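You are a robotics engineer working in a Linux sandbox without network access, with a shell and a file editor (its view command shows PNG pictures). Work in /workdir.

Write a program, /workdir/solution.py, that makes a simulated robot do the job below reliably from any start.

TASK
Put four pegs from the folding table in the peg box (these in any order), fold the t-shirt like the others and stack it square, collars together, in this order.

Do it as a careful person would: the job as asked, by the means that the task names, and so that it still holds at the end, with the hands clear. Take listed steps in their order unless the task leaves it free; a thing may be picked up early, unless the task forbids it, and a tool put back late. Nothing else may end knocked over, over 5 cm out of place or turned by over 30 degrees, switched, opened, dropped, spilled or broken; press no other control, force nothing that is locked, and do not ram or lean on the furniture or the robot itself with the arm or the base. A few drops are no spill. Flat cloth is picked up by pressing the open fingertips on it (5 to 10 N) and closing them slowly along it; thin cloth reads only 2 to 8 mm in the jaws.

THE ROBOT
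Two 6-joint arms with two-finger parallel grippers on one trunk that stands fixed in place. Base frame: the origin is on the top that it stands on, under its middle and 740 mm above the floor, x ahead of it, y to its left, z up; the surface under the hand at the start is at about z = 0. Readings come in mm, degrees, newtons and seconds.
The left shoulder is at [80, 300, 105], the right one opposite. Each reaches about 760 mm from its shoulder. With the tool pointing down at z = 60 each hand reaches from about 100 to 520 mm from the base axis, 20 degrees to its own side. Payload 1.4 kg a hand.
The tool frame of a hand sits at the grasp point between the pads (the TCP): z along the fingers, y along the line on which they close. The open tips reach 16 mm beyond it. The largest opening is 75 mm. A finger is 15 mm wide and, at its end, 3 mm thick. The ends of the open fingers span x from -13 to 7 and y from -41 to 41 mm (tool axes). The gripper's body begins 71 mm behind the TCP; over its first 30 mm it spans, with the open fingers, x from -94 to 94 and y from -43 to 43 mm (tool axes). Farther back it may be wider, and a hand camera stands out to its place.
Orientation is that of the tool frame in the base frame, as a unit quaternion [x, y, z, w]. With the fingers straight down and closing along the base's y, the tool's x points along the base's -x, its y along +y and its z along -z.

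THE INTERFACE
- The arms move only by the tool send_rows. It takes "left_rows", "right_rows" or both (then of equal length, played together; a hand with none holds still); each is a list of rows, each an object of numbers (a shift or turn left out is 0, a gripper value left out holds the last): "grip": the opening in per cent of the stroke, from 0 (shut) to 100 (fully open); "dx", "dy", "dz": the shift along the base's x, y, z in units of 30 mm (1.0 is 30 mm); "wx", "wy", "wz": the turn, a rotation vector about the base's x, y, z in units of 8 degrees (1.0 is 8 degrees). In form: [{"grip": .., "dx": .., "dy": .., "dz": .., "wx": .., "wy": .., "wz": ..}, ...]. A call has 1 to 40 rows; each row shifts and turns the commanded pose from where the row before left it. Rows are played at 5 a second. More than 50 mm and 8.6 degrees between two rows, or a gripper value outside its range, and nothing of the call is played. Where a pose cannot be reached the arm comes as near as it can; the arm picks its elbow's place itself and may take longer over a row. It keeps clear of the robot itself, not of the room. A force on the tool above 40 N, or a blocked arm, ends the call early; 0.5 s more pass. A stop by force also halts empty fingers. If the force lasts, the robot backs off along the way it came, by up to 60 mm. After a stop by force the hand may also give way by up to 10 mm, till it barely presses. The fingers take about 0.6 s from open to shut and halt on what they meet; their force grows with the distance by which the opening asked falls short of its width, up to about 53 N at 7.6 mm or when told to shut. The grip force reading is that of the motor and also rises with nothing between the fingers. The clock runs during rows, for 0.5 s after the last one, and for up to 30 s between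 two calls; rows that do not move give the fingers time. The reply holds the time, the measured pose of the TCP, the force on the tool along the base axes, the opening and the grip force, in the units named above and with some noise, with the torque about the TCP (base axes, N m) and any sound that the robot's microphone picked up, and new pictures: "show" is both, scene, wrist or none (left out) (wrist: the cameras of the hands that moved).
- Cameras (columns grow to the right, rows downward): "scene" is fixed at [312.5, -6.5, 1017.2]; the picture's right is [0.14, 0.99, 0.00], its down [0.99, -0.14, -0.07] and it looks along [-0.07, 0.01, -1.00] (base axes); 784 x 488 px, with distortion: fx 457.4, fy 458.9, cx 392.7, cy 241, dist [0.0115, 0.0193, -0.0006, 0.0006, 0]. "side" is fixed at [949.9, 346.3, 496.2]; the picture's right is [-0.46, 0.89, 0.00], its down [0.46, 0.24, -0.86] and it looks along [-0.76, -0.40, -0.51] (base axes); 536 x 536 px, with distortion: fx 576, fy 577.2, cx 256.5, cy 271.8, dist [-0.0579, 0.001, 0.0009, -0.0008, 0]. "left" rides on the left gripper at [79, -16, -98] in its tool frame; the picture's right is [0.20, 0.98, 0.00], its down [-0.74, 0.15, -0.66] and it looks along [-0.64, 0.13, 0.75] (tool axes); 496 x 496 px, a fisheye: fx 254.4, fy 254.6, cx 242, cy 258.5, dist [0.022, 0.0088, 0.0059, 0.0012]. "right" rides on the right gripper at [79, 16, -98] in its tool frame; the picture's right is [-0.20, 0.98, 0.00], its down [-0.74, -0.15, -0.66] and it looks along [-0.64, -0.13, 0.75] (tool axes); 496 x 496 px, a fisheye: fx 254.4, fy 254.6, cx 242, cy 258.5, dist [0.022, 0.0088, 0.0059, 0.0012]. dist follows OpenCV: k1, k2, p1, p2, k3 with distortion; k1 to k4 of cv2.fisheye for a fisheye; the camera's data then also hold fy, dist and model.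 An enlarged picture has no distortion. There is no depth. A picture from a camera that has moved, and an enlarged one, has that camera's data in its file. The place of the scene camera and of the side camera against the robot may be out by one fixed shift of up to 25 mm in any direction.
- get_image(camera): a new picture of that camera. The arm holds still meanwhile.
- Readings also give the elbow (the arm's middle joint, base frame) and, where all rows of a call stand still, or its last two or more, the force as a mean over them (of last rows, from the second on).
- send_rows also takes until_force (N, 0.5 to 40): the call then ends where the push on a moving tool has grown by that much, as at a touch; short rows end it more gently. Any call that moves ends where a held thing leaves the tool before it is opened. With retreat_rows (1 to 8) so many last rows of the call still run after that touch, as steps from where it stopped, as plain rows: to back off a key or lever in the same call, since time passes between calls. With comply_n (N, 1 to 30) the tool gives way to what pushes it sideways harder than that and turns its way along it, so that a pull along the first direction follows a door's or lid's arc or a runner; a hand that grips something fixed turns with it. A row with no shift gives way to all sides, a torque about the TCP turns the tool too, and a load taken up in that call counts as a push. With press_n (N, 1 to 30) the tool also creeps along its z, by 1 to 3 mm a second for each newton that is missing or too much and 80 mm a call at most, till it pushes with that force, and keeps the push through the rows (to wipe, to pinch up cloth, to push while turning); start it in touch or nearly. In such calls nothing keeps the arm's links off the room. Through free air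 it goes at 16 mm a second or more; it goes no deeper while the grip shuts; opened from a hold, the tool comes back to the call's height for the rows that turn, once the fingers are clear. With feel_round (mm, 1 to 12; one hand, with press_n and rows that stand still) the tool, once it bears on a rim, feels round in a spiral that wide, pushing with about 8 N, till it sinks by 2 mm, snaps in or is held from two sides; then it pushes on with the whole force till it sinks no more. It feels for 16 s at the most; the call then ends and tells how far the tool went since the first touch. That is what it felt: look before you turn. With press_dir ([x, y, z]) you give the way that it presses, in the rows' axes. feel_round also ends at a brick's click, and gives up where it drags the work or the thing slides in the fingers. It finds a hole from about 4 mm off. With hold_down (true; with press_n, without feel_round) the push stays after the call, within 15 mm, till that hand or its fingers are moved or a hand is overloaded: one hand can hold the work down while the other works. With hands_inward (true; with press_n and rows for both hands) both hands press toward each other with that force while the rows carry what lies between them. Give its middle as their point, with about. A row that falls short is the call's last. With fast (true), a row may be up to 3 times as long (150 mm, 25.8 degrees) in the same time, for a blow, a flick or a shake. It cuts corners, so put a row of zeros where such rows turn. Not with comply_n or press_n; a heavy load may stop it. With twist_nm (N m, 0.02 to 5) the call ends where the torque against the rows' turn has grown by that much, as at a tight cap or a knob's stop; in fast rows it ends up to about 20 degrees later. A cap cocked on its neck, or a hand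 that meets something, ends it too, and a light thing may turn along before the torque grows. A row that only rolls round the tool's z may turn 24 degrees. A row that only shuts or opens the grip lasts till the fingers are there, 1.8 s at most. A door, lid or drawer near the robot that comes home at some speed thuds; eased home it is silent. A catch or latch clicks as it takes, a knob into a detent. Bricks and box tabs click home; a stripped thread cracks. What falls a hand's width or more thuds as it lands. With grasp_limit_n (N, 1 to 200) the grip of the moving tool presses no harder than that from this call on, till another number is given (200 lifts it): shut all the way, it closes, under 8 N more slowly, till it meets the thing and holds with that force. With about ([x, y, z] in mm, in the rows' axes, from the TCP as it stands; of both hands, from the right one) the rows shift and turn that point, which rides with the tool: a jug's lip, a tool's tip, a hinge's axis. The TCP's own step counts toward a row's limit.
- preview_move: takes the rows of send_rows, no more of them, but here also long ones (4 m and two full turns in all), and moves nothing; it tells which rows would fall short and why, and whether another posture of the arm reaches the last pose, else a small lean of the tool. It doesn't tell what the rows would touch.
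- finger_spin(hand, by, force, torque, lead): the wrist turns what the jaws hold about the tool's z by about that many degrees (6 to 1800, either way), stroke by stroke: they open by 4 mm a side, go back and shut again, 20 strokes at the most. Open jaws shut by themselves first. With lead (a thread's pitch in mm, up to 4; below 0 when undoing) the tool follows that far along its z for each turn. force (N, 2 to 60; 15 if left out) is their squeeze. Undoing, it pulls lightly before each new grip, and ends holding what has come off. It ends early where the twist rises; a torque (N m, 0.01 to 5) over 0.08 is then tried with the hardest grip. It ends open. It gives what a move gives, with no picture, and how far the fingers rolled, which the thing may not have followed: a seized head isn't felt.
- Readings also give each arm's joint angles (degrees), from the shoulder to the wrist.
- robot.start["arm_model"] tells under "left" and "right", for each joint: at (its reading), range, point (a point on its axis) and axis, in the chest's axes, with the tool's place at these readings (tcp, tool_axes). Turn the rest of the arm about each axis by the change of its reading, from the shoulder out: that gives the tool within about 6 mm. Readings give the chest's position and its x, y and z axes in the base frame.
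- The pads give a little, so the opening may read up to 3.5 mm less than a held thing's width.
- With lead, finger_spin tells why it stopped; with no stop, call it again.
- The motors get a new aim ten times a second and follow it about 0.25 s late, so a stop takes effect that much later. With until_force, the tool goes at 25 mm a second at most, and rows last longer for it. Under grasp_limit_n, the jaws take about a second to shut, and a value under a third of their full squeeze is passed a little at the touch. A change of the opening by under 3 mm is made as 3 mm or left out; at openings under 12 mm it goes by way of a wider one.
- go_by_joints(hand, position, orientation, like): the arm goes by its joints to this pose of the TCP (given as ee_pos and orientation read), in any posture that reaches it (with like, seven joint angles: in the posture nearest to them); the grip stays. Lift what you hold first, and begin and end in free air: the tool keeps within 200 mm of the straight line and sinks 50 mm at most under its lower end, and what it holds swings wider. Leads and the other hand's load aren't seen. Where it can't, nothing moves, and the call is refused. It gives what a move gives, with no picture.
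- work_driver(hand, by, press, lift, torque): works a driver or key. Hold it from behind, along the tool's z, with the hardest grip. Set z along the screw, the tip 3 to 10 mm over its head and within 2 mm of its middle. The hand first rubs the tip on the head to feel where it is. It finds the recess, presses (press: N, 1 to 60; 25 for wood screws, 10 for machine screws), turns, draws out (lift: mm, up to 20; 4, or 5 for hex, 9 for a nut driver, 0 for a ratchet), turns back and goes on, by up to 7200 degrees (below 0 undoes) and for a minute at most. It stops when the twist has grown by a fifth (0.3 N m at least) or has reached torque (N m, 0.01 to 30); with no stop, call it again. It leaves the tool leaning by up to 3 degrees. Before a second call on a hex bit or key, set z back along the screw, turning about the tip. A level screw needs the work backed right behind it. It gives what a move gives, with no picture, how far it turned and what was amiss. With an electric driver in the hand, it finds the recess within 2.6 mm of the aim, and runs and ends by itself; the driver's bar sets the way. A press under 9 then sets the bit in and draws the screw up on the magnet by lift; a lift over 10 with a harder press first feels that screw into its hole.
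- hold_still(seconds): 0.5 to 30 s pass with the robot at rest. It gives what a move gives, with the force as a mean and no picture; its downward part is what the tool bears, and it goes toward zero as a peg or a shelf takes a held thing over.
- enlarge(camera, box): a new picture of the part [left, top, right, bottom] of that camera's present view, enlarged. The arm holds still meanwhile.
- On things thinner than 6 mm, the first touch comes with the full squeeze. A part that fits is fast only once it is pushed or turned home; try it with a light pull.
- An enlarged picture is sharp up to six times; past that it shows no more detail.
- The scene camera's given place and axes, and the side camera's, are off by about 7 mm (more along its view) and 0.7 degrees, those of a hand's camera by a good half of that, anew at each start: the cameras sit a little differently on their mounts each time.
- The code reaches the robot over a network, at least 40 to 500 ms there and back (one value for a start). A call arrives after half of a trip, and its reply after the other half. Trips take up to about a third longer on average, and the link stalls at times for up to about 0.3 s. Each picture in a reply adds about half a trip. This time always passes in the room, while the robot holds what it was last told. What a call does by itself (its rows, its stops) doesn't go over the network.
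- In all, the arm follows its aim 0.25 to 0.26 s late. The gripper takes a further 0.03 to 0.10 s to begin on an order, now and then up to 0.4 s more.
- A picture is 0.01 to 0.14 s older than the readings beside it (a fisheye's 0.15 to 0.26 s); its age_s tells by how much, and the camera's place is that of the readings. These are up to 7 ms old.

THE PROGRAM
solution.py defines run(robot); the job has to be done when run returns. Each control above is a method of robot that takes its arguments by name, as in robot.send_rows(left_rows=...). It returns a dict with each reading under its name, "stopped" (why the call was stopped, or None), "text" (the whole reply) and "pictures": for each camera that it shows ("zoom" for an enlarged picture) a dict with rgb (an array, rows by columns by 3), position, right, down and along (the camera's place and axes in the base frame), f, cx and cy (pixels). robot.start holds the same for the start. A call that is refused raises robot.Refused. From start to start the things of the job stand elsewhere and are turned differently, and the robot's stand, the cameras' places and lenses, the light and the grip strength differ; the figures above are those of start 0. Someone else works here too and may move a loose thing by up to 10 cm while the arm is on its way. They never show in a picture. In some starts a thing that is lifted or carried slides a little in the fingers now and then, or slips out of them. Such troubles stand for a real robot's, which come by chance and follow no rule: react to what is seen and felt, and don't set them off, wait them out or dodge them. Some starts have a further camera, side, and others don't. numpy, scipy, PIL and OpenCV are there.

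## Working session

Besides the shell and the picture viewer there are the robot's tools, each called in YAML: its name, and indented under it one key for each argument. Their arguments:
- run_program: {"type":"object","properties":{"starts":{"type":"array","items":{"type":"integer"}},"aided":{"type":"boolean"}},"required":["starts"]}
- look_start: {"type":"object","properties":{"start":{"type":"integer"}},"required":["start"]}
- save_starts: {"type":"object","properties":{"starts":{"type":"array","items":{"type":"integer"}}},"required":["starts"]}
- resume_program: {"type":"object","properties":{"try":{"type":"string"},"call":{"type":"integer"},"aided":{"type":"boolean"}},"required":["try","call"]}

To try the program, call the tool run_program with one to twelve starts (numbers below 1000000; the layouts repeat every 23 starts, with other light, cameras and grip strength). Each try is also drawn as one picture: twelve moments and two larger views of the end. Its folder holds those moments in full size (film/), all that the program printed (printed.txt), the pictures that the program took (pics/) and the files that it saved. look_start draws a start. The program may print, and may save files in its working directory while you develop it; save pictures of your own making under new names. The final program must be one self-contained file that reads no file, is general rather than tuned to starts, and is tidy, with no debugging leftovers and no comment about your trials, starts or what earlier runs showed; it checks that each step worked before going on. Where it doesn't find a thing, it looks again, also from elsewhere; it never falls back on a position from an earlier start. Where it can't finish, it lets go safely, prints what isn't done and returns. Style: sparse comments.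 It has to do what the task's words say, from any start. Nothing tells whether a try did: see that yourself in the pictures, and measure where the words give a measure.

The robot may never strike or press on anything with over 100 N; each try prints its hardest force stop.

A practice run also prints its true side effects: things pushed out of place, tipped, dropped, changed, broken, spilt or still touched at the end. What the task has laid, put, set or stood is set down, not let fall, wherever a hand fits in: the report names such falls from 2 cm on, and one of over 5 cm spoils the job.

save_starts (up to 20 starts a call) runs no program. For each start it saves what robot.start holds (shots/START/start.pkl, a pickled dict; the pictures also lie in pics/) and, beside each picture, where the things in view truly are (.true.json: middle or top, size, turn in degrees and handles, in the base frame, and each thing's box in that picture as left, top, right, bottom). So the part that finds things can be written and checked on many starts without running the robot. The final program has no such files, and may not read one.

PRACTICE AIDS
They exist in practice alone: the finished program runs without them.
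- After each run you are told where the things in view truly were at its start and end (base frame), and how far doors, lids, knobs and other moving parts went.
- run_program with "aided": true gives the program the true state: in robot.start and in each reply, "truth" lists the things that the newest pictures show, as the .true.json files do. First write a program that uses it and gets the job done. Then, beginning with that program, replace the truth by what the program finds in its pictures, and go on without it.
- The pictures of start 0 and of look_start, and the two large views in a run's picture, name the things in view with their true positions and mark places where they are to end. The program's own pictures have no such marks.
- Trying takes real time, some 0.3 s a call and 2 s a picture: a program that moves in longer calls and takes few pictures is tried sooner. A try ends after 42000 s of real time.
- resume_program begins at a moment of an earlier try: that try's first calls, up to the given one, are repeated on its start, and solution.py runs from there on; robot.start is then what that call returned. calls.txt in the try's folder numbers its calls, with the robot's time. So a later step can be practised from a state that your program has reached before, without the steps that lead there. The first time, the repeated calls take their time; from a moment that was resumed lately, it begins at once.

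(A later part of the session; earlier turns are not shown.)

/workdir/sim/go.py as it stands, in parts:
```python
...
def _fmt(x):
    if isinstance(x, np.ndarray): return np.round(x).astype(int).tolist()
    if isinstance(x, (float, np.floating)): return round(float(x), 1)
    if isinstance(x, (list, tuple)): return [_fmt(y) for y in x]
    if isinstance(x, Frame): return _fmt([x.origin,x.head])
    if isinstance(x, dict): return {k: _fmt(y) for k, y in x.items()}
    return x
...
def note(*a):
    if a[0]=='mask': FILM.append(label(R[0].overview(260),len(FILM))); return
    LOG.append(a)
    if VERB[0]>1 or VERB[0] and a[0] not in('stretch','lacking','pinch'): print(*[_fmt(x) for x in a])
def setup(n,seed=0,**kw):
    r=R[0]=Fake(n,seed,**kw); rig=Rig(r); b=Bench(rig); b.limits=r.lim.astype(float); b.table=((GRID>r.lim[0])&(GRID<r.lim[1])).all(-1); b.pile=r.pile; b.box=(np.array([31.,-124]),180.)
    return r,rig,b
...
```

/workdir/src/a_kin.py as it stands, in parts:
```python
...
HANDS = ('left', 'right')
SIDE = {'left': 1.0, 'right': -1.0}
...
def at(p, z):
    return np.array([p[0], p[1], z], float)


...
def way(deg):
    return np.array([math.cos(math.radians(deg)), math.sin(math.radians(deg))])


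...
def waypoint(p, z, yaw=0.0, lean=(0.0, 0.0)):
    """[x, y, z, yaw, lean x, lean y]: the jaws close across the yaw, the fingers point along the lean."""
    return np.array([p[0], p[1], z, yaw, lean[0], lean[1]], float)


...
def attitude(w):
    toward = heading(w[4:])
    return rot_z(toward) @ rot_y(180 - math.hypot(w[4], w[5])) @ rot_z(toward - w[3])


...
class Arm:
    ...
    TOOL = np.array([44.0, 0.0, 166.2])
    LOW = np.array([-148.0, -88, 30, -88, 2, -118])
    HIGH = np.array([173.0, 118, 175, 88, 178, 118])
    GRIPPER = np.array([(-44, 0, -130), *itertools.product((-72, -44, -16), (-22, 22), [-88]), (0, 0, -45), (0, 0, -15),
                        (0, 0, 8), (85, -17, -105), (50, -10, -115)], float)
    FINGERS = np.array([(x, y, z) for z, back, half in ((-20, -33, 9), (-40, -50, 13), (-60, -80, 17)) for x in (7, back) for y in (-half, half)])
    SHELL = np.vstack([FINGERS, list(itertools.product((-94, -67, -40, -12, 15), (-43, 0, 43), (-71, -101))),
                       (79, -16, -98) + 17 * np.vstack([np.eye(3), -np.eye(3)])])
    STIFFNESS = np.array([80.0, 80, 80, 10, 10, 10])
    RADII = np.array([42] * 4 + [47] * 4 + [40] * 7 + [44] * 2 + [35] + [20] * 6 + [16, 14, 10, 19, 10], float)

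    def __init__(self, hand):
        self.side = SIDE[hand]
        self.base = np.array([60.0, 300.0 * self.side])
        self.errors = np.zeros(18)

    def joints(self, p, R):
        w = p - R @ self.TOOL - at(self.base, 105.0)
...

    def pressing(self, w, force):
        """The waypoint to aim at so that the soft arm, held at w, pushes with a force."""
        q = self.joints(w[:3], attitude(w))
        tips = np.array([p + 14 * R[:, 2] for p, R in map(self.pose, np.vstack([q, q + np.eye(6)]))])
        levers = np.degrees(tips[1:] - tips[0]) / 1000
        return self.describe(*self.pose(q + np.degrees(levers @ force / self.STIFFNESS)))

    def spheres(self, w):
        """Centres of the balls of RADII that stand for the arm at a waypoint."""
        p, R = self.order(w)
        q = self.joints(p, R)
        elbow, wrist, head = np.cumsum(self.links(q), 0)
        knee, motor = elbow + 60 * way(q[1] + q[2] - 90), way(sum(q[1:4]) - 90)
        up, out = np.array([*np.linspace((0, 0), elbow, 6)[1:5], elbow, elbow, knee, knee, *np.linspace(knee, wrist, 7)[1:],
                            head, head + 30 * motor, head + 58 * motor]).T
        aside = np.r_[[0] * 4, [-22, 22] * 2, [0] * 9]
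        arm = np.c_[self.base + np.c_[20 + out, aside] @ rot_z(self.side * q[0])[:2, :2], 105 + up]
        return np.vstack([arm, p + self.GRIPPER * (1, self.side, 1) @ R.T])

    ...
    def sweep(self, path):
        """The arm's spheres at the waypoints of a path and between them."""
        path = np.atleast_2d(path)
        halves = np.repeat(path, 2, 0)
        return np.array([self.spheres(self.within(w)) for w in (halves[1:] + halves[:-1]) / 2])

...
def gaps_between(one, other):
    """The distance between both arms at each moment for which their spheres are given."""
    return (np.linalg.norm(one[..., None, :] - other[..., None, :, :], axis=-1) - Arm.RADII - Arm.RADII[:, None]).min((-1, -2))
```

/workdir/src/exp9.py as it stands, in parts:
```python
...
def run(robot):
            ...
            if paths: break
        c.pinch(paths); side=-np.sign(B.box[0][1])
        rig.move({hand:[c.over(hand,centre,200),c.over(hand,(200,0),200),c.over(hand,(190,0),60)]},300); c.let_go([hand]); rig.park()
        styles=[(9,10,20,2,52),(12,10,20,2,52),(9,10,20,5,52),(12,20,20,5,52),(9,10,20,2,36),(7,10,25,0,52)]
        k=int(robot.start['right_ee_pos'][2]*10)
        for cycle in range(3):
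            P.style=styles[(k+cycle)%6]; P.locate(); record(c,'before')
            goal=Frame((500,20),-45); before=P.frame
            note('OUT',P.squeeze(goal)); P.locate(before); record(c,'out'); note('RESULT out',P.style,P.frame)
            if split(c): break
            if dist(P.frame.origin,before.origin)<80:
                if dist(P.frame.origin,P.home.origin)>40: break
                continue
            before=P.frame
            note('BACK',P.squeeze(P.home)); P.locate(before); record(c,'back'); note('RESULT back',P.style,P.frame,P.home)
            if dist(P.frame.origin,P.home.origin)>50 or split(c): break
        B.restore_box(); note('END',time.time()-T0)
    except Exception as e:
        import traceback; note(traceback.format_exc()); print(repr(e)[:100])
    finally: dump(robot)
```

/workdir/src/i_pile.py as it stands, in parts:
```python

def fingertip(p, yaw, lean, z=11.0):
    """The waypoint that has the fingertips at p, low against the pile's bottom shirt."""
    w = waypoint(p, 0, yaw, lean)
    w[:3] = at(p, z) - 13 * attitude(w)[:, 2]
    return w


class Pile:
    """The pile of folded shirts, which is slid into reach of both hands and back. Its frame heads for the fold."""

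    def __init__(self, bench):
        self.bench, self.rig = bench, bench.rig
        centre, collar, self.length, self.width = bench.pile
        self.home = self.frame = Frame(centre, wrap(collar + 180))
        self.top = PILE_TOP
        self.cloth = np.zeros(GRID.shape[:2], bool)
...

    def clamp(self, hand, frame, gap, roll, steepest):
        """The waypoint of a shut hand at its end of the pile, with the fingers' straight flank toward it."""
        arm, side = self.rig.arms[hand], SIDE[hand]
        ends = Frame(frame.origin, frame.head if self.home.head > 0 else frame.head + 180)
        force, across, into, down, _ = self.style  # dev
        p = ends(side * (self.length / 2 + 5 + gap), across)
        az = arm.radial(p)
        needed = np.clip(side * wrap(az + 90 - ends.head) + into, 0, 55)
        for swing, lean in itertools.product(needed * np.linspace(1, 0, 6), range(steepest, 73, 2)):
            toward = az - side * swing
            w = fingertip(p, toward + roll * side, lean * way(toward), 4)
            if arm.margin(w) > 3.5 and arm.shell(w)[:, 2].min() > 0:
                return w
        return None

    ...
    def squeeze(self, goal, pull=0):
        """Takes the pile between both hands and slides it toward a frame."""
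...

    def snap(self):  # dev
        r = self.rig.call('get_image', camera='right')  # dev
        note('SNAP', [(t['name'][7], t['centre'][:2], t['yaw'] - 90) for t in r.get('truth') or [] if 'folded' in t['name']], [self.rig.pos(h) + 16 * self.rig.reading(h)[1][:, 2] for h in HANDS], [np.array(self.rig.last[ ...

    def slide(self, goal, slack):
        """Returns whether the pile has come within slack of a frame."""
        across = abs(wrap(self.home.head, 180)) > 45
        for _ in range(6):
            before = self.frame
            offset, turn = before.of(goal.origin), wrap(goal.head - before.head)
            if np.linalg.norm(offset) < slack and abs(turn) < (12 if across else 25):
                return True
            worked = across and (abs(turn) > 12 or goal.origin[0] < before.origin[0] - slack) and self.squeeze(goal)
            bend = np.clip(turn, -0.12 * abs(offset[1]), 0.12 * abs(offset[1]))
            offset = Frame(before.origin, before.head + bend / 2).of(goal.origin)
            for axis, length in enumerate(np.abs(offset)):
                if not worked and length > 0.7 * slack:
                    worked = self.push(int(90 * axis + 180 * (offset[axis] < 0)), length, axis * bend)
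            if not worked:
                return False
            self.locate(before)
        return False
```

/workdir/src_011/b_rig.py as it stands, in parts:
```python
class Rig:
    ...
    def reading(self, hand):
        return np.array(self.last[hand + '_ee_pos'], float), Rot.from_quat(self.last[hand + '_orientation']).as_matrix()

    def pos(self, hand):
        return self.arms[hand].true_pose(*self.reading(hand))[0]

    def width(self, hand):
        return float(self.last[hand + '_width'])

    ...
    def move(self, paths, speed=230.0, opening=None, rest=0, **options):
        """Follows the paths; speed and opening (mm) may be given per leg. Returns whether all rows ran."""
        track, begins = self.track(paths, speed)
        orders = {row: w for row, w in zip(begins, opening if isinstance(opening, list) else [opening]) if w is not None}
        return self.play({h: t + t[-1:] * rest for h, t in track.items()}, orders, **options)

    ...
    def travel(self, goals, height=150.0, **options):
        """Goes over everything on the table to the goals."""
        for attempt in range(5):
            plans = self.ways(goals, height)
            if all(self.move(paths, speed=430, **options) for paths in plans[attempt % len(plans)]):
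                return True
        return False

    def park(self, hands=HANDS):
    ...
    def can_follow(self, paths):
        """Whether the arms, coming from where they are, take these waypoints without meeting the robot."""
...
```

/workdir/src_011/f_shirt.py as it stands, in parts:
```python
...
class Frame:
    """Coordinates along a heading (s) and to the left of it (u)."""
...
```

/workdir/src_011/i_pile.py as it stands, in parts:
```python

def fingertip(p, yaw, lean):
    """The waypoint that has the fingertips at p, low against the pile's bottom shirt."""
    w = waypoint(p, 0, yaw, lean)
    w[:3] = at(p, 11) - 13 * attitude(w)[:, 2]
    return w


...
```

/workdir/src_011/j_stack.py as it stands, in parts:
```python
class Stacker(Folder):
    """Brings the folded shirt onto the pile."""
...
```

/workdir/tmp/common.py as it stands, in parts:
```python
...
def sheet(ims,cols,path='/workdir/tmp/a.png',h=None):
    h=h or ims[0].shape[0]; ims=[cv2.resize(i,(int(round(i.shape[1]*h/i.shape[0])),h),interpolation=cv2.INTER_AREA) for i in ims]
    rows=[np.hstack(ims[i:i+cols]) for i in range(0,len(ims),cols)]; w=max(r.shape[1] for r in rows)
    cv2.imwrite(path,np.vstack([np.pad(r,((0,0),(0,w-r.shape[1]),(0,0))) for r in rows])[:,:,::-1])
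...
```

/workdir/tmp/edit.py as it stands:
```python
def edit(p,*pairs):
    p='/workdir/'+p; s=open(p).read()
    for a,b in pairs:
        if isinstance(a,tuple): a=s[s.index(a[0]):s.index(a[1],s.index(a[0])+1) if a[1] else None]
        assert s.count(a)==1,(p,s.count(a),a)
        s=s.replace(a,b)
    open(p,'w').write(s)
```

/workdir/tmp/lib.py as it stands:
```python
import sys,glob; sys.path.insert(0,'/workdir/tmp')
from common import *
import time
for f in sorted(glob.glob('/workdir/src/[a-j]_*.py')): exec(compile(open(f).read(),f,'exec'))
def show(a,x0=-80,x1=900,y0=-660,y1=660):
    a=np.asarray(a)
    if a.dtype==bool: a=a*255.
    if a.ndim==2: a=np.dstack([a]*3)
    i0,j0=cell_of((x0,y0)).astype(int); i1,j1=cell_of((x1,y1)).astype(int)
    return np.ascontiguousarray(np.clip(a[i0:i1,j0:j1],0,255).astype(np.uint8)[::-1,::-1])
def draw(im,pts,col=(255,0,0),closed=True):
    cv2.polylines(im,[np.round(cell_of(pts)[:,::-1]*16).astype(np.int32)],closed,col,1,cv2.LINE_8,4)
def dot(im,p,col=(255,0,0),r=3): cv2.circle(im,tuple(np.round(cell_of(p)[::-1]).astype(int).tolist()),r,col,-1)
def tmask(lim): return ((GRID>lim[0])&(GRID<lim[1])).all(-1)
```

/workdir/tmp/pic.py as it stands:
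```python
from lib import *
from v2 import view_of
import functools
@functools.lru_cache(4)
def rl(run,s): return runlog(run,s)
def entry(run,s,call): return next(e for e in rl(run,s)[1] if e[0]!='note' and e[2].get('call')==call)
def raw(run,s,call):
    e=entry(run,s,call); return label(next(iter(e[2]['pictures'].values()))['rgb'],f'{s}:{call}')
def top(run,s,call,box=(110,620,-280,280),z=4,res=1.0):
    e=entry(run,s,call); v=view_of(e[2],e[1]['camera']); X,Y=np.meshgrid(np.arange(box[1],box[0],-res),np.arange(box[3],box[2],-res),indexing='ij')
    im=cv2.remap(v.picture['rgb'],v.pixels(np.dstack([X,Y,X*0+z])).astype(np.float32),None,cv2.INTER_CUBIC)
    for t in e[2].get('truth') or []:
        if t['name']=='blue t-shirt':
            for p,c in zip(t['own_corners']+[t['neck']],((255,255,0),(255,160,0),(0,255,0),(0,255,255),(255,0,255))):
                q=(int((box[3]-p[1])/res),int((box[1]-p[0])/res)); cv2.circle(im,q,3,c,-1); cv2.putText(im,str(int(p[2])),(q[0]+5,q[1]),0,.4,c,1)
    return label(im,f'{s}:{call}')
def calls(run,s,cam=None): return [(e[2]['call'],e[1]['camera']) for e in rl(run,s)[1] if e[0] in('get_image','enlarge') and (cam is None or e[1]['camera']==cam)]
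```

run_program:
  starts: [4,8,10,11,19,22,31,34,42,45]
  aided: true

```text
start 4: the program ran to its end; ended at 240 s after 144 calls; force stops 1, the hardest at 40 N; side effects: none; picture: runs/014_start4/film.png
truly, at the start (base frame, mm): peg middle [287.0, -275.0, 8.0], turned 127.0 degrees; peg box inside top [248.0, 8.0, 5.0], turned 121.0 degrees; peg middle [490.0, -218.0, 8.0], turned -20.0 degrees; peg middle [422.0, 99.0, 8.0], turned -76.0 degrees; peg middle [391.0, -265.0, 8.0], turned -149.0 degrees; blue t-shirt middle [465.0, -107.0, 33.0], its own corners (two of the hem, then the upper outer ends) [[474.0, -125.0, 21.0], [479.0, -104.0, 1.0], [405.0, -90.0, 1.0], [569.0, -79.0, 7.0]], the middle of its top edge [467.0, -44.0, 1.0], 20% lying open; peg box middle [248.0, 8.0, 20.0], turned 121.0 degrees; folded yellow t-shirt middle [681.0, -121.0, 31.0], turned -20.0 degrees; folded red t-shirt middle [689.0, -115.0, 10.0], turned -23.0 degrees
truly, at the end (base frame, mm): peg middle [234.0, 0.0, 13.0], turned -59.0 degrees; peg box inside top [248.0, 16.0, 5.0], turned 122.0 degrees; peg middle [268.0, 23.0, 13.0], turned -58.0 degrees; peg middle [242.0, 26.0, 29.0], turned 169.0 degrees; peg middle [254.0, -2.0, 29.0], turned -11.0 degrees; blue t-shirt middle [258.0, -98.0, 23.0], its own corners (two of the hem, then the upper outer ends) [[215.0, -64.0, 27.0], [313.0, -120.0, 41.0], [359.0, -142.0, 1.0], [365.0, -60.0, 36.0]], the middle of its top edge [353.0, -64.0, 25.0], 23% lying open; peg box middle [248.0, 16.0, 20.0], turned 122.0 degrees

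start 8: the program ran to its end; ended at 239 s after 151 calls; force stops 0; side effects: tee pile was pushed out of place; picture: runs/014_start8/film.png
truly, at the start (base frame, mm): peg middle [180.0, -117.0, 8.0], turned -127.0 degrees; peg box inside top [182.0, 40.0, 5.0], turned 23.0 degrees; peg middle [229.0, 241.0, 8.0], turned -106.0 degrees; peg middle [304.0, -251.0, 8.0], turned -21.0 degrees; peg middle [537.0, -281.0, 8.0], turned -81.0 degrees; blue t-shirt middle [489.0, -122.0, 32.0], its own corners (two of the hem, then the upper outer ends) [[498.0, -139.0, 21.0], [502.0, -118.0, 1.0], [427.0, -108.0, 1.0], [591.0, -90.0, 7.0]], the middle of its top edge [487.0, -60.0, 1.0], 19% lying open; peg box middle [182.0, 40.0, 20.0], turned 23.0 degrees; folded yellow t-shirt middle [710.0, -77.0, 31.0], turned -30.0 degrees; folded red t-shirt middle [717.0, -73.0, 10.0], turned -33.0 degrees
truly, at the end (base frame, mm): peg middle [175.0, 63.0, 13.0], turned -157.0 degrees; peg box inside top [181.0, 40.0, 5.0], turned 24.0 degrees; peg middle [187.0, 20.0, 13.0], turned -155.0 degrees; peg middle [196.0, 45.0, 29.0], turned 73.0 degrees; peg middle [169.0, 39.0, 29.0], turned -109.0 degrees; blue t-shirt middle [289.0, -55.0, 22.0], its own corners (two of the hem, then the upper outer ends) [[233.0, -2.0, 23.0], [334.0, -92.0, 29.0], [373.0, -89.0, 1.0], [362.0, -112.0, 40.0]], the middle of its top edge [408.0, -48.0, 35.0], 21% lying open; peg box middle [181.0, 40.0, 20.0], turned 24.0 degrees; folded red t-shirt middle [642.0, 20.0, 32.0], turned 3.0 degrees

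start 10: the program ran to its end; ended at 273 s after 157 calls; force stops 1, the hardest at 40 N; side effects: tee pile was pushed out of place; picture: runs/014_start10/film.png
truly, at the start (base frame, mm): peg middle [106.0, 19.0, 8.0], turned 172.0 degrees; peg box inside top [266.0, 156.0, 5.0], turned 75.0 degrees; peg middle [524.0, -296.0, 8.0], turned -22.0 degrees; peg middle [170.0, -230.0, 8.0], turned 175.0 degrees; peg middle [276.0, -232.0, 8.0], turned -116.0 degrees; blue t-shirt middle [452.0, -53.0, 32.0], its own corners (two of the hem, then the upper outer ends) [[454.0, -72.0, 21.0], [467.0, -55.0, 1.0], [403.0, -14.0, 1.0], [559.0, -66.0, 7.0]], the middle of its top edge [477.0, 5.0, 1.0], 20% lying open; peg box middle [266.0, 156.0, 20.0], turned 75.0 degrees; folded yellow t-shirt middle [706.0, -101.0, 31.0], turned -12.0 degrees; folded red t-shirt middle [719.0, -93.0, 10.0], turned -15.0 degrees
truly, at the end (base frame, mm): peg middle [282.0, 153.0, 13.0], turned -106.0 degrees; peg box inside top [263.0, 157.0, 5.0], turned 74.0 degrees; peg middle [244.0, 166.0, 13.0], turned -105.0 degrees; peg middle [255.0, 140.0, 29.0], turned -54.0 degrees; peg middle [267.0, 174.0, 29.0], turned 123.0 degrees; blue t-shirt middle [279.0, 10.0, 18.0], its own corners (two of the hem, then the upper outer ends) [[221.0, 18.0, 20.0], [348.0, 11.0, 49.0], [394.0, -17.0, 1.0], [317.0, 110.0, 24.0]], the middle of its top edge [383.0, 52.0, 27.0], 28% lying open; peg box middle [263.0, 157.0, 20.0], turned 74.0 degrees

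start 11: the program ran to its end; ended at 289 s after 150 calls; force stops 1, the hardest at 40 N; side effects: tee pile was pushed out of place; picture: runs/014_start11/film.png
truly, at the start (base frame, mm): peg middle [513.0, -254.0, 8.0], turned 125.0 degrees; peg box inside top [275.0, -20.0, 5.0], turned 93.0 degrees; peg middle [390.0, 167.0, 8.0], turned -151.0 degrees; peg middle [142.0, 140.0, 8.0], turned -156.0 degrees; peg middle [181.0, -95.0, 8.0], turned -81.0 degrees; blue t-shirt middle [458.0, -80.0, 32.0], its own corners (two of the hem, then the upper outer ends) [[472.0, -94.0, 21.0], [470.0, -72.0, 1.0], [395.0, -84.0, 1.0], [547.0, -20.0, 7.0]], the middle of its top edge [439.0, -21.0, 1.0], 19% lying open; peg box middle [275.0, -20.0, 20.0], turned 93.0 degrees; folded yellow t-shirt middle [691.0, -65.0, 31.0], turned -14.0 degrees; folded red t-shirt middle [702.0, -57.0, 10.0], turned -17.0 degrees
truly, at the end (base frame, mm): peg middle [244.0, -15.0, 13.0], turned -85.0 degrees; peg box inside top [266.0, -16.0, 5.0], turned 95.0 degrees; peg middle [283.0, -12.0, 13.0], turned -86.0 degrees; peg middle [266.0, 2.0, 29.0], turned 143.0 degrees; peg middle [264.0, -32.0, 29.0], turned 142.0 degrees; blue t-shirt middle [364.0, 66.0, 25.0], its own corners (two of the hem, then the upper outer ends) [[305.0, 72.0, 22.0], [390.0, 83.0, 4.0], [524.0, 21.0, 9.0], [409.0, 49.0, 1.0]], the middle of its top edge [446.0, 29.0, 4.0], 23% lying open; peg box middle [266.0, -16.0, 20.0], turned 95.0 degrees; folded red t-shirt middle [660.0, 19.0, 10.0], turned -26.0 degrees; folded yellow t-shirt middle [668.0, 20.0, 31.0], turned -15.0 degrees

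start 19: the program ran to its end; ended at 260 s after 188 calls; force stops 1, the hardest at 40 N; side effects: tee pile was pushed out of place; tee pile was pushed out of place; picture: runs/014_start19/film.png
truly, at the start (base frame, mm): peg middle [143.0, -108.0, 8.0], turned 178.0 degrees; peg box inside top [147.0, 118.0, 5.0], turned -162.0 degrees; peg middle [314.0, -187.0, 8.0], turned 67.0 degrees; peg middle [453.0, 156.0, 8.0], turned -123.0 degrees; peg middle [116.0, -190.0, 8.0], turned -109.0 degrees; blue t-shirt middle [460.0, -86.0, 32.0], its own corners (two of the hem, then the upper outer ends) [[474.0, -100.0, 21.0], [472.0, -79.0, 1.0], [397.0, -88.0, 1.0], [550.0, -29.0, 7.0]], the middle of its top edge [443.0, -26.0, 1.0], 20% lying open; peg box middle [147.0, 118.0, 20.0], turned -162.0 degrees; folded yellow t-shirt middle [720.0, -133.0, 31.0], turned 11.0 degrees; folded red t-shirt middle [719.0, -119.0, 10.0], turned 9.0 degrees
truly, at the end (base frame, mm): peg middle [142.0, 140.0, 13.0], turned -162.0 degrees; peg box inside top [142.0, 119.0, 5.0], turned -162.0 degrees; peg middle [151.0, 93.0, 13.0], turned -162.0 degrees; peg middle [164.0, 126.0, 29.0], turned -112.0 degrees; peg middle [129.0, 120.0, 29.0], turned 66.0 degrees; blue t-shirt middle [301.0, 12.0, 24.0], its own corners (two of the hem, then the upper outer ends) [[252.0, 52.0, 7.0], [227.0, 52.0, 2.0], [452.0, -60.0, 7.0], [348.0, 18.0, 1.0]], the middle of its top edge [363.0, -13.0, 2.0], 23% lying open; peg box middle [142.0, 119.0, 20.0], turned -162.0 degrees

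start 22: the program ran to its end; ended at 235 s after 139 calls; force stops 0; side effects: tee pile was pushed out of place; tee pile was pushed out of place; picture: runs/014_start22/film.png
truly, at the start (base frame, mm): peg middle [191.0, -172.0, 8.0], turned -173.0 degrees; peg box inside top [352.0, 116.0, 5.0], turned 68.0 degrees; peg middle [428.0, -258.0, 8.0], turned 67.0 degrees; peg middle [146.0, -58.0, 8.0], turned -62.0 degrees; peg middle [240.0, -12.0, 8.0], turned 116.0 degrees; blue t-shirt middle [447.0, -51.0, 32.0], its own corners (two of the hem, then the upper outer ends) [[461.0, -65.0, 21.0], [459.0, -44.0, 1.0], [384.0, -55.0, 1.0], [536.0, 8.0, 7.0]], the middle of its top edge [428.0, 8.0, 1.0], 19% lying open; peg box middle [352.0, 116.0, 20.0], turned 68.0 degrees; folded yellow t-shirt middle [681.0, -71.0, 31.0], turned 29.0 degrees; folded red t-shirt middle [686.0, -59.0, 10.0], turned 26.0 degrees
truly, at the end (base frame, mm): peg middle [335.0, 122.0, 13.0], turned 69.0 degrees; peg box inside top [352.0, 113.0, 5.0], turned 67.0 degrees; peg middle [372.0, 106.0, 13.0], turned -113.0 degrees; peg middle [361.0, 132.0, 29.0], turned -63.0 degrees; peg middle [347.0, 103.0, 29.0], turned 114.0 degrees; blue t-shirt middle [357.0, -31.0, 24.0], its own corners (two of the hem, then the upper outer ends) [[300.0, -16.0, 13.0], [287.0, 23.0, 6.0], [510.0, -85.0, 1.0], [411.0, -28.0, 1.0]], the middle of its top edge [440.0, -34.0, 2.0], 23% lying open; peg box middle [352.0, 113.0, 20.0], turned 67.0 degrees; folded red t-shirt middle [647.0, 32.0, 32.0], turned 7.0 degrees; folded yellow t-shirt middle [711.0, -4.0, 33.0], turned 3.0 degrees

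start 31: the program ran to its end; ended at 236 s after 145 calls; force stops 0; side effects: tee pile was pushed out of place; picture: runs/014_start31/film.png
truly, at the start (base frame, mm): peg middle [180.0, -117.0, 8.0], turned -127.0 degrees; peg box inside top [182.0, 40.0, 5.0], turned 23.0 degrees; peg middle [229.0, 241.0, 8.0], turned -106.0 degrees; peg middle [304.0, -251.0, 8.0], turned -21.0 degrees; peg middle [537.0, -281.0, 8.0], turned -81.0 degrees; blue t-shirt middle [489.0, -122.0, 32.0], its own corners (two of the hem, then the upper outer ends) [[498.0, -139.0, 21.0], [502.0, -118.0, 1.0], [427.0, -108.0, 1.0], [591.0, -90.0, 7.0]], the middle of its top edge [487.0, -60.0, 1.0], 19% lying open; peg box middle [182.0, 40.0, 20.0], turned 23.0 degrees; folded yellow t-shirt middle [710.0, -77.0, 31.0], turned -30.0 degrees; folded red t-shirt middle [717.0, -73.0, 10.0], turned -33.0 degrees
truly, at the end (base frame, mm): peg middle [171.0, 61.0, 13.0], turned -155.0 degrees; peg box inside top [176.0, 39.0, 5.0], turned 24.0 degrees; peg middle [184.0, 18.0, 13.0], turned -156.0 degrees; peg middle [195.0, 42.0, 29.0], turned 74.0 degrees; peg middle [166.0, 33.0, 29.0], turned -108.0 degrees; blue t-shirt middle [290.0, -50.0, 22.0], its own corners (two of the hem, then the upper outer ends) [[227.0, -17.0, 17.0], [337.0, -83.0, 45.0], [371.0, -96.0, 1.0], [405.0, -47.0, 45.0]], the middle of its top edge [393.0, -38.0, 39.0], 23% lying open; peg box middle [176.0, 39.0, 20.0], turned 24.0 degrees; folded yellow t-shirt middle [614.0, 46.0, 25.0], turned 0.0 degrees

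start 34: the program ran to its end; ended at 289 s after 153 calls; force stops 0; side effects: none; picture: runs/014_start34/film.png
truly, at the start (base frame, mm): peg middle [513.0, -254.0, 8.0], turned 125.0 degrees; peg box inside top [275.0, -20.0, 5.0], turned 93.0 degrees; peg middle [390.0, 167.0, 8.0], turned -151.0 degrees; peg middle [142.0, 140.0, 8.0], turned -156.0 degrees; peg middle [181.0, -95.0, 8.0], turned -81.0 degrees; blue t-shirt middle [458.0, -80.0, 32.0], its own corners (two of the hem, then the upper outer ends) [[472.0, -94.0, 21.0], [470.0, -72.0, 1.0], [395.0, -84.0, 1.0], [547.0, -20.0, 7.0]], the middle of its top edge [439.0, -21.0, 1.0], 19% lying open; peg box middle [275.0, -20.0, 20.0], turned 93.0 degrees; folded yellow t-shirt middle [691.0, -65.0, 31.0], turned -14.0 degrees; folded red t-shirt middle [702.0, -57.0, 10.0], turned -17.0 degrees
truly, at the end (base frame, mm): peg middle [250.0, -24.0, 13.0], turned -83.0 degrees; peg box inside top [271.0, -21.0, 6.0], turned 95.0 degrees; peg middle [288.0, -24.0, 14.0], turned -85.0 degrees; peg middle [277.0, -8.0, 30.0], turned 149.0 degrees; peg middle [269.0, -41.0, 30.0], turned 144.0 degrees; blue t-shirt middle [360.0, 47.0, 24.0], its own corners (two of the hem, then the upper outer ends) [[289.0, 90.0, 13.0], [294.0, 98.0, 1.0], [476.0, -75.0, 1.0], [423.0, 45.0, 1.0]], the middle of its top edge [424.0, 11.0, 2.0], 25% lying open; peg box middle [271.0, -21.0, 21.0], turned 95.0 degrees; folded yellow t-shirt middle [683.0, 2.0, 31.0], turned -14.0 degrees; folded red t-shirt middle [710.0, -21.0, 10.0], turned -22.0 degrees

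start 42: the program ran to its end; ended at 227 s after 169 calls; force stops 0; side effects: tee pile was pushed out of place; picture: runs/014_start42/film.png
truly, at the start (base frame, mm): peg middle [143.0, -108.0, 8.0], turned 178.0 degrees; peg box inside top [147.0, 118.0, 5.0], turned -162.0 degrees; peg middle [314.0, -187.0, 8.0], turned 67.0 degrees; peg middle [453.0, 156.0, 8.0], turned -123.0 degrees; peg middle [116.0, -190.0, 8.0], turned -109.0 degrees; blue t-shirt middle [460.0, -86.0, 32.0], its own corners (two of the hem, then the upper outer ends) [[474.0, -100.0, 21.0], [472.0, -79.0, 1.0], [397.0, -88.0, 1.0], [550.0, -29.0, 7.0]], the middle of its top edge [443.0, -26.0, 1.0], 20% lying open; peg box middle [147.0, 118.0, 20.0], turned -162.0 degrees; folded yellow t-shirt middle [720.0, -133.0, 31.0], turned 11.0 degrees; folded red t-shirt middle [719.0, -119.0, 10.0], turned 9.0 degrees
truly, at the end (base frame, mm): peg middle [150.0, 140.0, 13.0], turned -162.0 degrees; peg box inside top [145.0, 118.0, 5.0], turned -162.0 degrees; peg middle [153.0, 99.0, 13.0], turned -161.0 degrees; peg middle [167.0, 127.0, 29.0], turned -114.0 degrees; peg middle [135.0, 118.0, 29.0], turned 65.0 degrees; blue t-shirt middle [191.0, -35.0, 28.0], its own corners (two of the hem, then the upper outer ends) [[146.0, -48.0, 19.0], [270.0, -54.0, 51.0], [280.0, -53.0, 1.0], [212.0, -20.0, 42.0]], the middle of its top edge [277.0, 3.0, 36.0], 18% lying open; peg box middle [145.0, 118.0, 20.0], turned -162.0 degrees

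start 45: the program ran to its end; ended at 262 s after 156 calls; force stops 1, the hardest at 40 N; side effects: tee pile was pushed out of place; tee pile was pushed out of place; picture: runs/014_start45/film.png
truly, at the start (base frame, mm): peg middle [191.0, -172.0, 8.0], turned -173.0 degrees; peg box inside top [352.0, 116.0, 5.0], turned 68.0 degrees; peg middle [428.0, -258.0, 8.0], turned 67.0 degrees; peg middle [146.0, -58.0, 8.0], turned -62.0 degrees; peg middle [240.0, -12.0, 8.0], turned 116.0 degrees; blue t-shirt middle [447.0, -51.0, 32.0], its own corners (two of the hem, then the upper outer ends) [[461.0, -65.0, 21.0], [459.0, -44.0, 1.0], [384.0, -55.0, 1.0], [536.0, 8.0, 7.0]], the middle of its top edge [428.0, 8.0, 1.0], 19% lying open; peg box middle [352.0, 116.0, 20.0], turned 68.0 degrees; folded yellow t-shirt middle [681.0, -71.0, 31.0], turned 29.0 degrees; folded red t-shirt middle [686.0, -59.0, 10.0], turned 26.0 degrees
truly, at the end (base frame, mm): peg middle [378.0, 112.0, 13.0], turned 69.0 degrees; peg box inside top [354.0, 115.0, 5.0], turned 68.0 degrees; peg middle [343.0, 126.0, 13.0], turned -113.0 degrees; peg middle [358.0, 92.0, 39.0], turned -61.0 degrees; peg middle [364.0, 137.0, 29.0], turned 114.0 degrees; blue t-shirt middle [232.0, -29.0, 25.0], its own corners (two of the hem, then the upper outer ends) [[301.0, -8.0, 21.0], [317.0, 0.0, 2.0], [142.0, 31.0, 9.0], [269.0, 42.0, 9.0]], the middle of its top edge [202.0, 23.0, 20.0], 22% lying open; peg box middle [354.0, 115.0, 20.0], turned 68.0 degrees; folded red t-shirt middle [659.0, -38.0, 10.0], turned -15.0 degrees; folded yellow t-shirt middle [716.0, -2.0, 31.0], turned 25.0 degrees
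```

```bash
cd /workdir; for s in 4 8 10 11 19 22 34 42; do echo "== $s"; grep -E "^(SNAP|squeeze)" runs/014_start$s/log.txt | sed -e 's/\.[0-9]*//g' -e 's/{.*//' -e 's/, /,/g' -e "s/'//g" | head -5; done
```

```text
== 4
squeeze [12,20,20,5,52] [[681,-124],-108] [[500,20],-45] 
SNAP [[r,[692,-138],-114],[y,[735,-151],-112]] [[690,-19,2],[623,-212,-0]] [[0,-0],[-0,0]]
SNAP [[r,[692,-112],-128],[y,[729,-131],-127]] [[589,-31,3],[590,-156,-2]] [[6,-1],[-0,-4]]
SNAP [[r,[692,-103],-133],[y,[726,-125],-131]] [[518,2,5],[567,-125,-2]] [[3,-3],[-3,-5]]
SNAP [[r,[693,-100],-135],[y,[726,-122],-134]] [[465,42,9],[541,-84,-1]] [[2,-1],[-3,-4]]
== 8
squeeze [9,10,20,2,52] [[710,-80],-118] [[500,20],-45] 
SNAP [[y,[711,-79],-119],[r,[715,-79],-121]] [[757,24,-1],[651,-170,13]] [[5,7],[-3,-5]]
SNAP [[r,[674,-44],-99],[y,[668,-49],-107]] [[648,16,-3],[612,-118,0]] [[6,-0],[-3,-0]]
SNAP [[r,[629,5],-77],[y,[682,-42],-105]] [[560,43,-0],[583,-97,-0]] [[7,-1],[0,0]]
SNAP [[r,[621,12],-84],[y,[704,-43],-102]] [[495,68,17],[560,-76,-0]] [[3,-1],[-5,-2]]
== 10
squeeze [9,10,20,2,36] [[709,-104],-99] [[500,20],-45] 
SNAP [[r,[695,-146],-97],[y,[775,-122],-109]] [[694,-32,3],[676,-179,1]] [[12,-5],[3,0]]
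SNAP [[r,[688,-127],-102],[y,[762,-107],-111]] [[617,-8,1],[638,-138,0]] [[9,-2],[-5,-2]]
SNAP [[r,[690,-125],-105],[y,[762,-106],-111]] [[553,27,10],[603,-110,0]] [[2,-1],[-9,-1]]
SNAP [[r,[692,-123],-114],[y,[762,-107],-113]] [[496,57,20],[566,-75,1]] [[1,-1],[-1,-2]]
== 11
squeeze [9,10,20,5,52] [[686,-64],-102] [[500,20],-45] 
SNAP [[y,[688,-72],-102],[r,[701,-64],-105]] [[694,47,-7],[645,-167,-2]] [[2,8],[-5,-7]]
SNAP [[r,[650,-70],-94],[y,[648,-58],-85]] [[607,27,-4],[625,-139,-2]] [[9,-0],[7,-5]]
SNAP [[r,[654,-13],-106],[y,[654,5],-97]] [[537,47,-2],[599,-114,-2]] [[6,-2],[-6,-4]]
SNAP [[r,[644,-2],-112],[y,[650,16],-104]] [[473,70,-1],[576,-93,-1]] [[4,-0],[-1,-5]]
== 19
squeeze [12,20,20,5,52] [[716,-133],-77] [[500,20],-45] 
SNAP [[r,[709,-135],-74],[y,[715,-141],-65]] [[651,-78,10],[694,-200,-5]] [[-1,3],[-2,-5]]
SNAP [[r,[719,-77],-107],[y,[731,-48],-85]] [[585,-45,-0],[659,-165,-4]] [[4,-3],[10,-5]]
SNAP [[r,[708,-57],-115],[y,[733,-29],-94]] [[531,-3,7],[616,-132,-2]] [[6,-2],[10,-6]]
SNAP [[r,[706,-51],-119],[y,[733,-26],-98]] [[481,34,16],[572,-93,-2]] [[4,-2],[3,-2]]
== 22
squeeze [12,20,20,5,52] [[680,-70],-59] [[500,20],-45] 
SNAP [[r,[683,-39],-55],[y,[738,-43],-55]] [[590,-18,2],[689,-136,-3]] [[-0,0],[-1,-5]]
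SNAP [[r,[659,-5],-61],[y,[731,-17],-66]] [[550,3,7],[656,-114,-1]] [[8,-3],[10,-5]]
SNAP [[r,[645,27],-80],[y,[715,-5],-83]] [[506,25,14],[615,-92,-1]] [[0,-2],[3,-5]]
SNAP [[r,[647,33],-84],[y,[710,-4],-87]] [[464,46,19],[575,-70,-0]] [[2,-1],[8,-5]]
== 34
squeeze [9,10,20,5,52] [[687,-66],-102] [[500,20],-45] 
SNAP [[r,[702,-60],-106],[y,[691,-78],-104]] [[699,27,7],[644,-164,-3]] [[6,5],[-2,-7]]
SNAP [[y,[657,-54],-88],[r,[695,-47],-103]] [[642,39,38],[630,-151,-3]] [[0,5],[3,-6]]
SNAP [[y,[652,-24],-100],[r,[686,-31],-114]] [[541,46,-4],[593,-111,-3]] [[6,-1],[-5,-4]]
SNAP [[y,[652,-15],-107],[r,[685,-28],-118]] [[476,64,-1],[566,-83,-2]] [[4,-1],[-3,-4]]
== 42
squeeze [9,10,20,2,36] [[714,-132],-77] [[500,20],-45] 
SNAP [[r,[724,-85],-73],[y,[771,-118],-91]] [[658,-78,6],[704,-184,-2]] [[-3,2],[3,-1]]
SNAP [[r,[718,-86],-86],[y,[779,-118],-95]] [[609,-44,15],[666,-156,-1]] [[11,-6],[-3,-2]]
SNAP [[r,[722,-86],-88],[y,[781,-116],-97]] [[555,-4,22],[626,-121,-0]] [[8,-4],[14,-3]]
SNAP [[r,[724,-86],-88],[y,[782,-116],-97]] [[501,32,27],[582,-83,0]] [[4,-2],[11,-2]]
```

```bash
cd /workdir/tmp; cat > q.py <<'E'
from pic import *
ims=[]
for s in (8,22,11):
    L=rl('014',s)[1]; i=next(i for i,e in enumerate(L) if e[0]=='note' and e[1][0]=='squeeze')
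    c=[e[2]['call'] for e in L[i:] if e[0]=='get_image'][:3]
    ims+=[raw('014',s,k) for k in c]
sheet(ims,3,h=420)
E
python3 q.py
```

```text
(no output)
```

View /workdir/tmp/a.png

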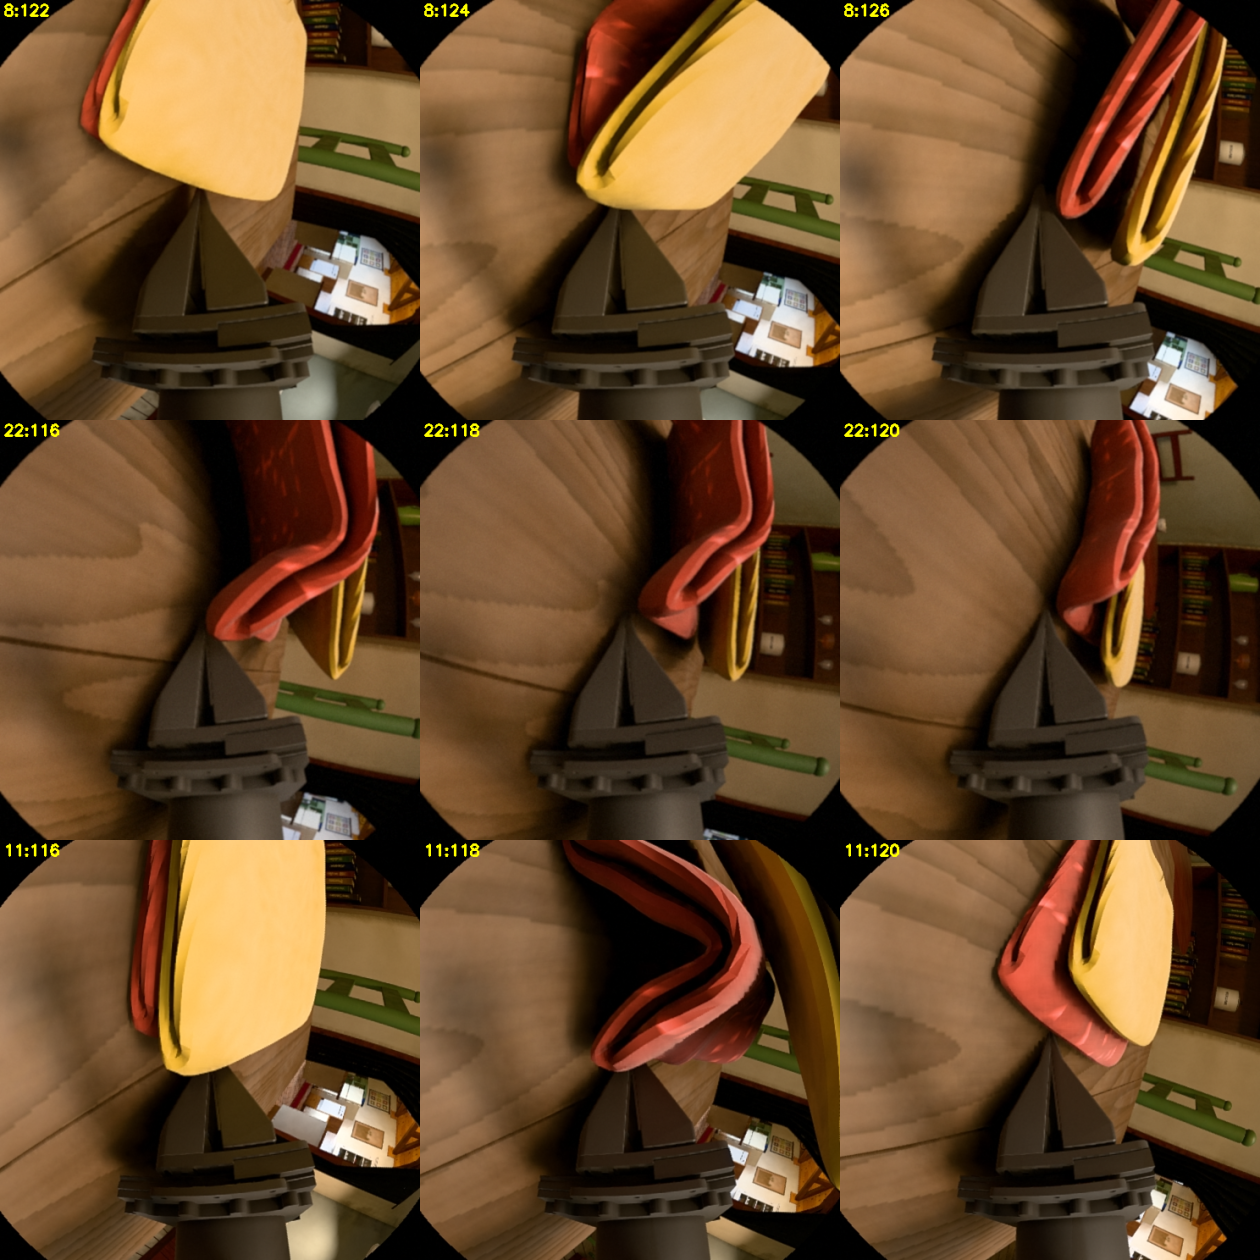

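```bash
cd /workdir/tmp; cat > q.py <<'E'
from edit import edit
edit('src/a_kin.py',("    STIFFNESS = np.array([80.0, 80, 80, 10, 10, 10])\n",""),(("    def pressing(","    def spheres"),""))
edit('src/i_pile.py',("def fingertip(p, yaw, lean, z=11.0):","def fingertip(p, yaw, lean):"),("at(p, z) - 13","at(p, 11) - 13"),
("class Pile:",'''def scoop(p, z, toward, roll, lean, opening):
    """The waypoint that has the jaws one above the other, with the lower fingertip at p and z."""
    w = waypoint(p, z, toward + roll, lean * way(toward))
    R = attitude(w)
    w[:3] += (opening / 2 + 3) * math.copysign(1, R[2, 1]) * R[:, 1] - 16 * R[:, 2]
    return w


class Pile:'''),
(("    def clamp(","    def snap"),'''    def holds(self, hand, frames):
        """(cost, path, spheres) of the ways in which a hand can take the pile's near edge and lead it through frames."""
        arm, found = self.rig.arms[hand], []
        hands, lean, depth, force = self.style  # dev
        thick = self.top - 6
        stations = [(0, -12, 90, 75), (0, -12, 25, 75), (0, -12, -5, 75), (0, depth, -3, 75), (0, depth, 2, thick)]
        stations += [(i, depth, 18, thick) for i in range(len(frames))] + [(-1, depth, 6, thick), (-1, depth, 3, 75), (-1, -22, 6, 75), (-1, -30, 90, 75)]
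        for roll, inward in itertools.product((90, -90), (0, 10, 20, 30) if len(hands) > 1 else (-30, -15, 0, 15)):
            path = []
            for i, inset, z, opening in stations:
                edge = Frame(frames[i].origin, frames[i].head - math.copysign(90, self.home.head))
                p = edge(inset - self.width / 2, 62 * SIDE[hand] if len(hands) > 1 else 25)
                path.append(scoop(p, z, edge.head - inward * SIDE[hand], roll, lean, opening))
            if min(map(arm.margin, path)) > 3:
                found.append((0.2 * abs(inward), path, arm.sweep(path)))
        return found

    def drag(self, goal):
        """Takes both shirts by their near edge and slides them toward a frame."""
        rig, start = self.rig, self.frame
        hands, lean, depth, force = self.style  # dev
        for share in (1, 0.8, 0.6):
            frames = [Frame(start.origin + k * (goal.origin - start.origin), start.head + k * (goal.head - start.head))
                      for k in share * np.linspace(0, 1, 4)]
            ranked = sorted(((sum(o[0] for o in both) + (max(0, 12 - gaps_between(both[0][2], both[1][2]).min()) if len(both) > 1 else 0),
                              {h: o[1] for h, o in zip(hands, both)})
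                             for both in itertools.product(*(self.holds(h, frames) for h in hands))), key=lambda option: option[0])
            note('ranked', [r[0] for r in ranked[:9:2]])  # dev
            paths = next((paths for _, paths in ranked[:9:2] if rig.can_follow(paths)), None)
            if paths is None:
                continue

            def part(first, last):
                return {h: p[first:last] for h, p in paths.items()}

            note('squeeze', self.style, start, frames[-1], {h: (p[2], p[-4]) for h, p in paths.items()})  # dev
            rig.park([h for h in HANDS if h not in hands])
            rig.travel({h: p[0] for h, p in paths.items()}, opening=75)
            rig.move(part(1, 4), speed=[150, 60, 50], rest=1)
            self.snap()  # dev
            rig.move(part(4, 5), speed=40, opening=0, rest=3, grasp_limit_n=force)
            self.snap()  # dev
            if all(self.top - 17 < rig.width(h) < self.top + 10 for h in hands):
                rig.move(part(5, 7), speed=90)
                self.snap()  # dev
                if rig.move(part(7, -3), speed=90, rest=1):
                    self.frame = frames[-1]
                self.snap()  # dev
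                rig.move(part(-3, -2), speed=40, opening=75, rest=1, grasp_limit_n=200)
                rig.move(part(-2, None), speed=[60, 150])
            else:
                rig.move(part(3, 4), speed=40, opening=75, rest=1, grasp_limit_n=200)
                rig.move({h: [p[1], p[0]] for h, p in paths.items()}, speed=[60, 150])
            return True
        return False

'''),
("[self.rig.pos(h) + 16 * self.rig.reading(h)[1][:, 2] for h in HANDS], [np.array(self.rig.last[h + '_ft_force'][:2]) for h in HANDS]","[(self.rig.pos(h) - self.rig.aim[h][:3], self.rig.width(h)) for h in self.style[0]]"),
("self.squeeze(goal)","self.drag(goal)"))
edit('src/exp9.py',(("        styles=","        k=int"),"        R=('right',); styles=[(HANDS,68,15,25),(R,76,25,50),(HANDS,76,25,25),(R,68,20,50),(HANDS,62,20,15),(HANDS,72,30,40)]\n"),
("P.squeeze(goal)","P.drag(goal)"),("P.squeeze(P.home)","P.drag(P.home)"))
E
python3 q.py; cd ../sim; cat > t11.py <<'E'
from go import *
from go import _fmt
VERB[0]=0
for n in eval(sys.argv[1]):
    r,rig,b=setup(n,1,heap='none')
    t=time.time(); c=Stacker(b); P=c.pile; P.snap=lambda:None; R=('right',)
    for st in [(HANDS,68,15,25),(R,76,25,50),(HANDS,76,25,25),(HANDS,62,20,15)]:
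        P.style=st; P.frame=P.home; LOG.clear()
        a=P.drag(Frame((500,20),-45))
        print(n,st[1:],len(st[0]),a,[np.round(l[1]).tolist() for l in LOG if 'ranked' in str(l)],[_fmt(l[3:]) for l in LOG if l[0]=='squeeze'])
E
python3 t11.py '(4,8,19,22)' 2>&1 | sed -e 's/\.[0-9]*//g' -e 's/, /,/g' | cut -c1-250
```

```text
4 (68,15,25) 2 True [[10,12,25,40,41]] [[[[500,20],-45],{'left': [[606,-28,39,-130,52,-44],[396,8,31,-65,62,29]],'right': [[564,-144,39,-80,67,12],[489,-84,31,-15,18,66]]}]]
4 (76,25,50) 1 True [[0,3,3]] [[[[500,20],-45],{'right': [[588,-60,38,70,71,-26],[429,-16,30,135,54,54]]}]]
4 (76,25,25) 2 True [[10,10,13,20,34]] [[[[500,20],-45],{'left': [[601,-24,38,-130,58,-49],[400,13,30,-65,69,32]],'right': [[558,-145,38,-80,75,13],[495,-80,30,-15,20,73]]}]]
4 (62,20,15) 2 True [[12,18,29,42,44]] [[[[500,20],-45],{'left': [[609,-31,38,-140,40,-47],[402,13,32,-75,60,16]],'right': [[568,-143,38,-80,61,11],[493,-78,32,-15,16,60]]}]]
8 (68,15,25) 2 True [[10,12,25,41]] [[[[500,20],-45],{'left': [[652,28,39,-140,44,-52],[396,8,31,-65,62,29]],'right': [[591,-79,39,-90,68,0],[489,-84,31,-15,18,66]]}]]
8 (76,25,50) 1 True [[3]] [[[[500,20],-45],{'right': [[628,-3,38,75,73,-20],[431,-18,30,150,38,66]]}]]
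8 (76,25,25) 2 True [[10,10,13,20,34]] [[[[500,20],-45],{'left': [[649,32,38,-140,49,-58],[400,13,30,-65,69,32]],'right': [[585,-79,38,-90,76,0],[495,-80,30,-15,20,73]]}]]
8 (62,20,15) 2 True [[12,18,29,45]] [[[[500,20],-45],{'left': [[655,24,38,-150,31,-54],[402,13,32,-75,60,16]],'right': [[595,-79,38,-90,62,0],[493,-78,32,-15,16,60]]}]]
19 (68,15,25) 2 True [[10,12,25,40,41]] [[[[500,20],-45],{'left': [[608,-92,39,-99,67,-11],[396,8,31,-65,62,29]],'right': [[631,-213,39,-49,51,45],[489,-84,31,-15,18,66]]}]]
19 (76,25,50) 1 True [[0,3,3,6]] [[[[500,20],-45],{'right': [[609,-129,38,101,75,15],[429,-16,30,135,54,54]]}]]
19 (76,25,25) 2 True [[10,10,13,20,34]] [[[[500,20],-45],{'left': [[602,-91,38,-99,75,-12],[400,13,30,-65,69,32]],'right': [[627,-217,38,-49,57,50],[495,-80,30,-15,20,73]]}]]
19 (62,20,15) 2 True [[12,29,44]] [[[[500,20],-45],{'left': [[612,-93,38,-109,59,-20],[402,13,32,-75,60,16]],'right': [[635,-210,38,-49,47,41],[493,-78,32,-15,16,60]]}]]
22 (68,15,25) 2 True [[10,12,25,40,41]] [[[[500,20],-45],{'left': [[562,-66,39,-81,67,11],[396,8,31,-65,62,29]],'right': [[622,-175,39,-31,35,58],[489,-84,31,-15,18,66]]}]]
22 (76,25,50) 1 True [[0,3,3,6]] [[[[500,20],-45],{'right': [[574,-102,38,119,66,37],[429,-16,30,135,54,54]]}]]
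22 (76,25,25) 2 True [[10,10,13,20,34]] [[[[500,20],-45],{'left': [[556,-67,38,-81,75,12],[400,13,30,-65,69,32]],'right': [[618,-180,38,-31,39,65],[495,-80,30,-15,20,73]]}]]
22 (62,20,15) 2 True [[12,29,44]] [[[[500,20],-45],{'left': [[566,-67,38,-91,62,-1],[402,13,32,-75,60,16]],'right': [[624,-171,38,-31,32,53],[493,-78,32,-15,16,60]]}]]
```

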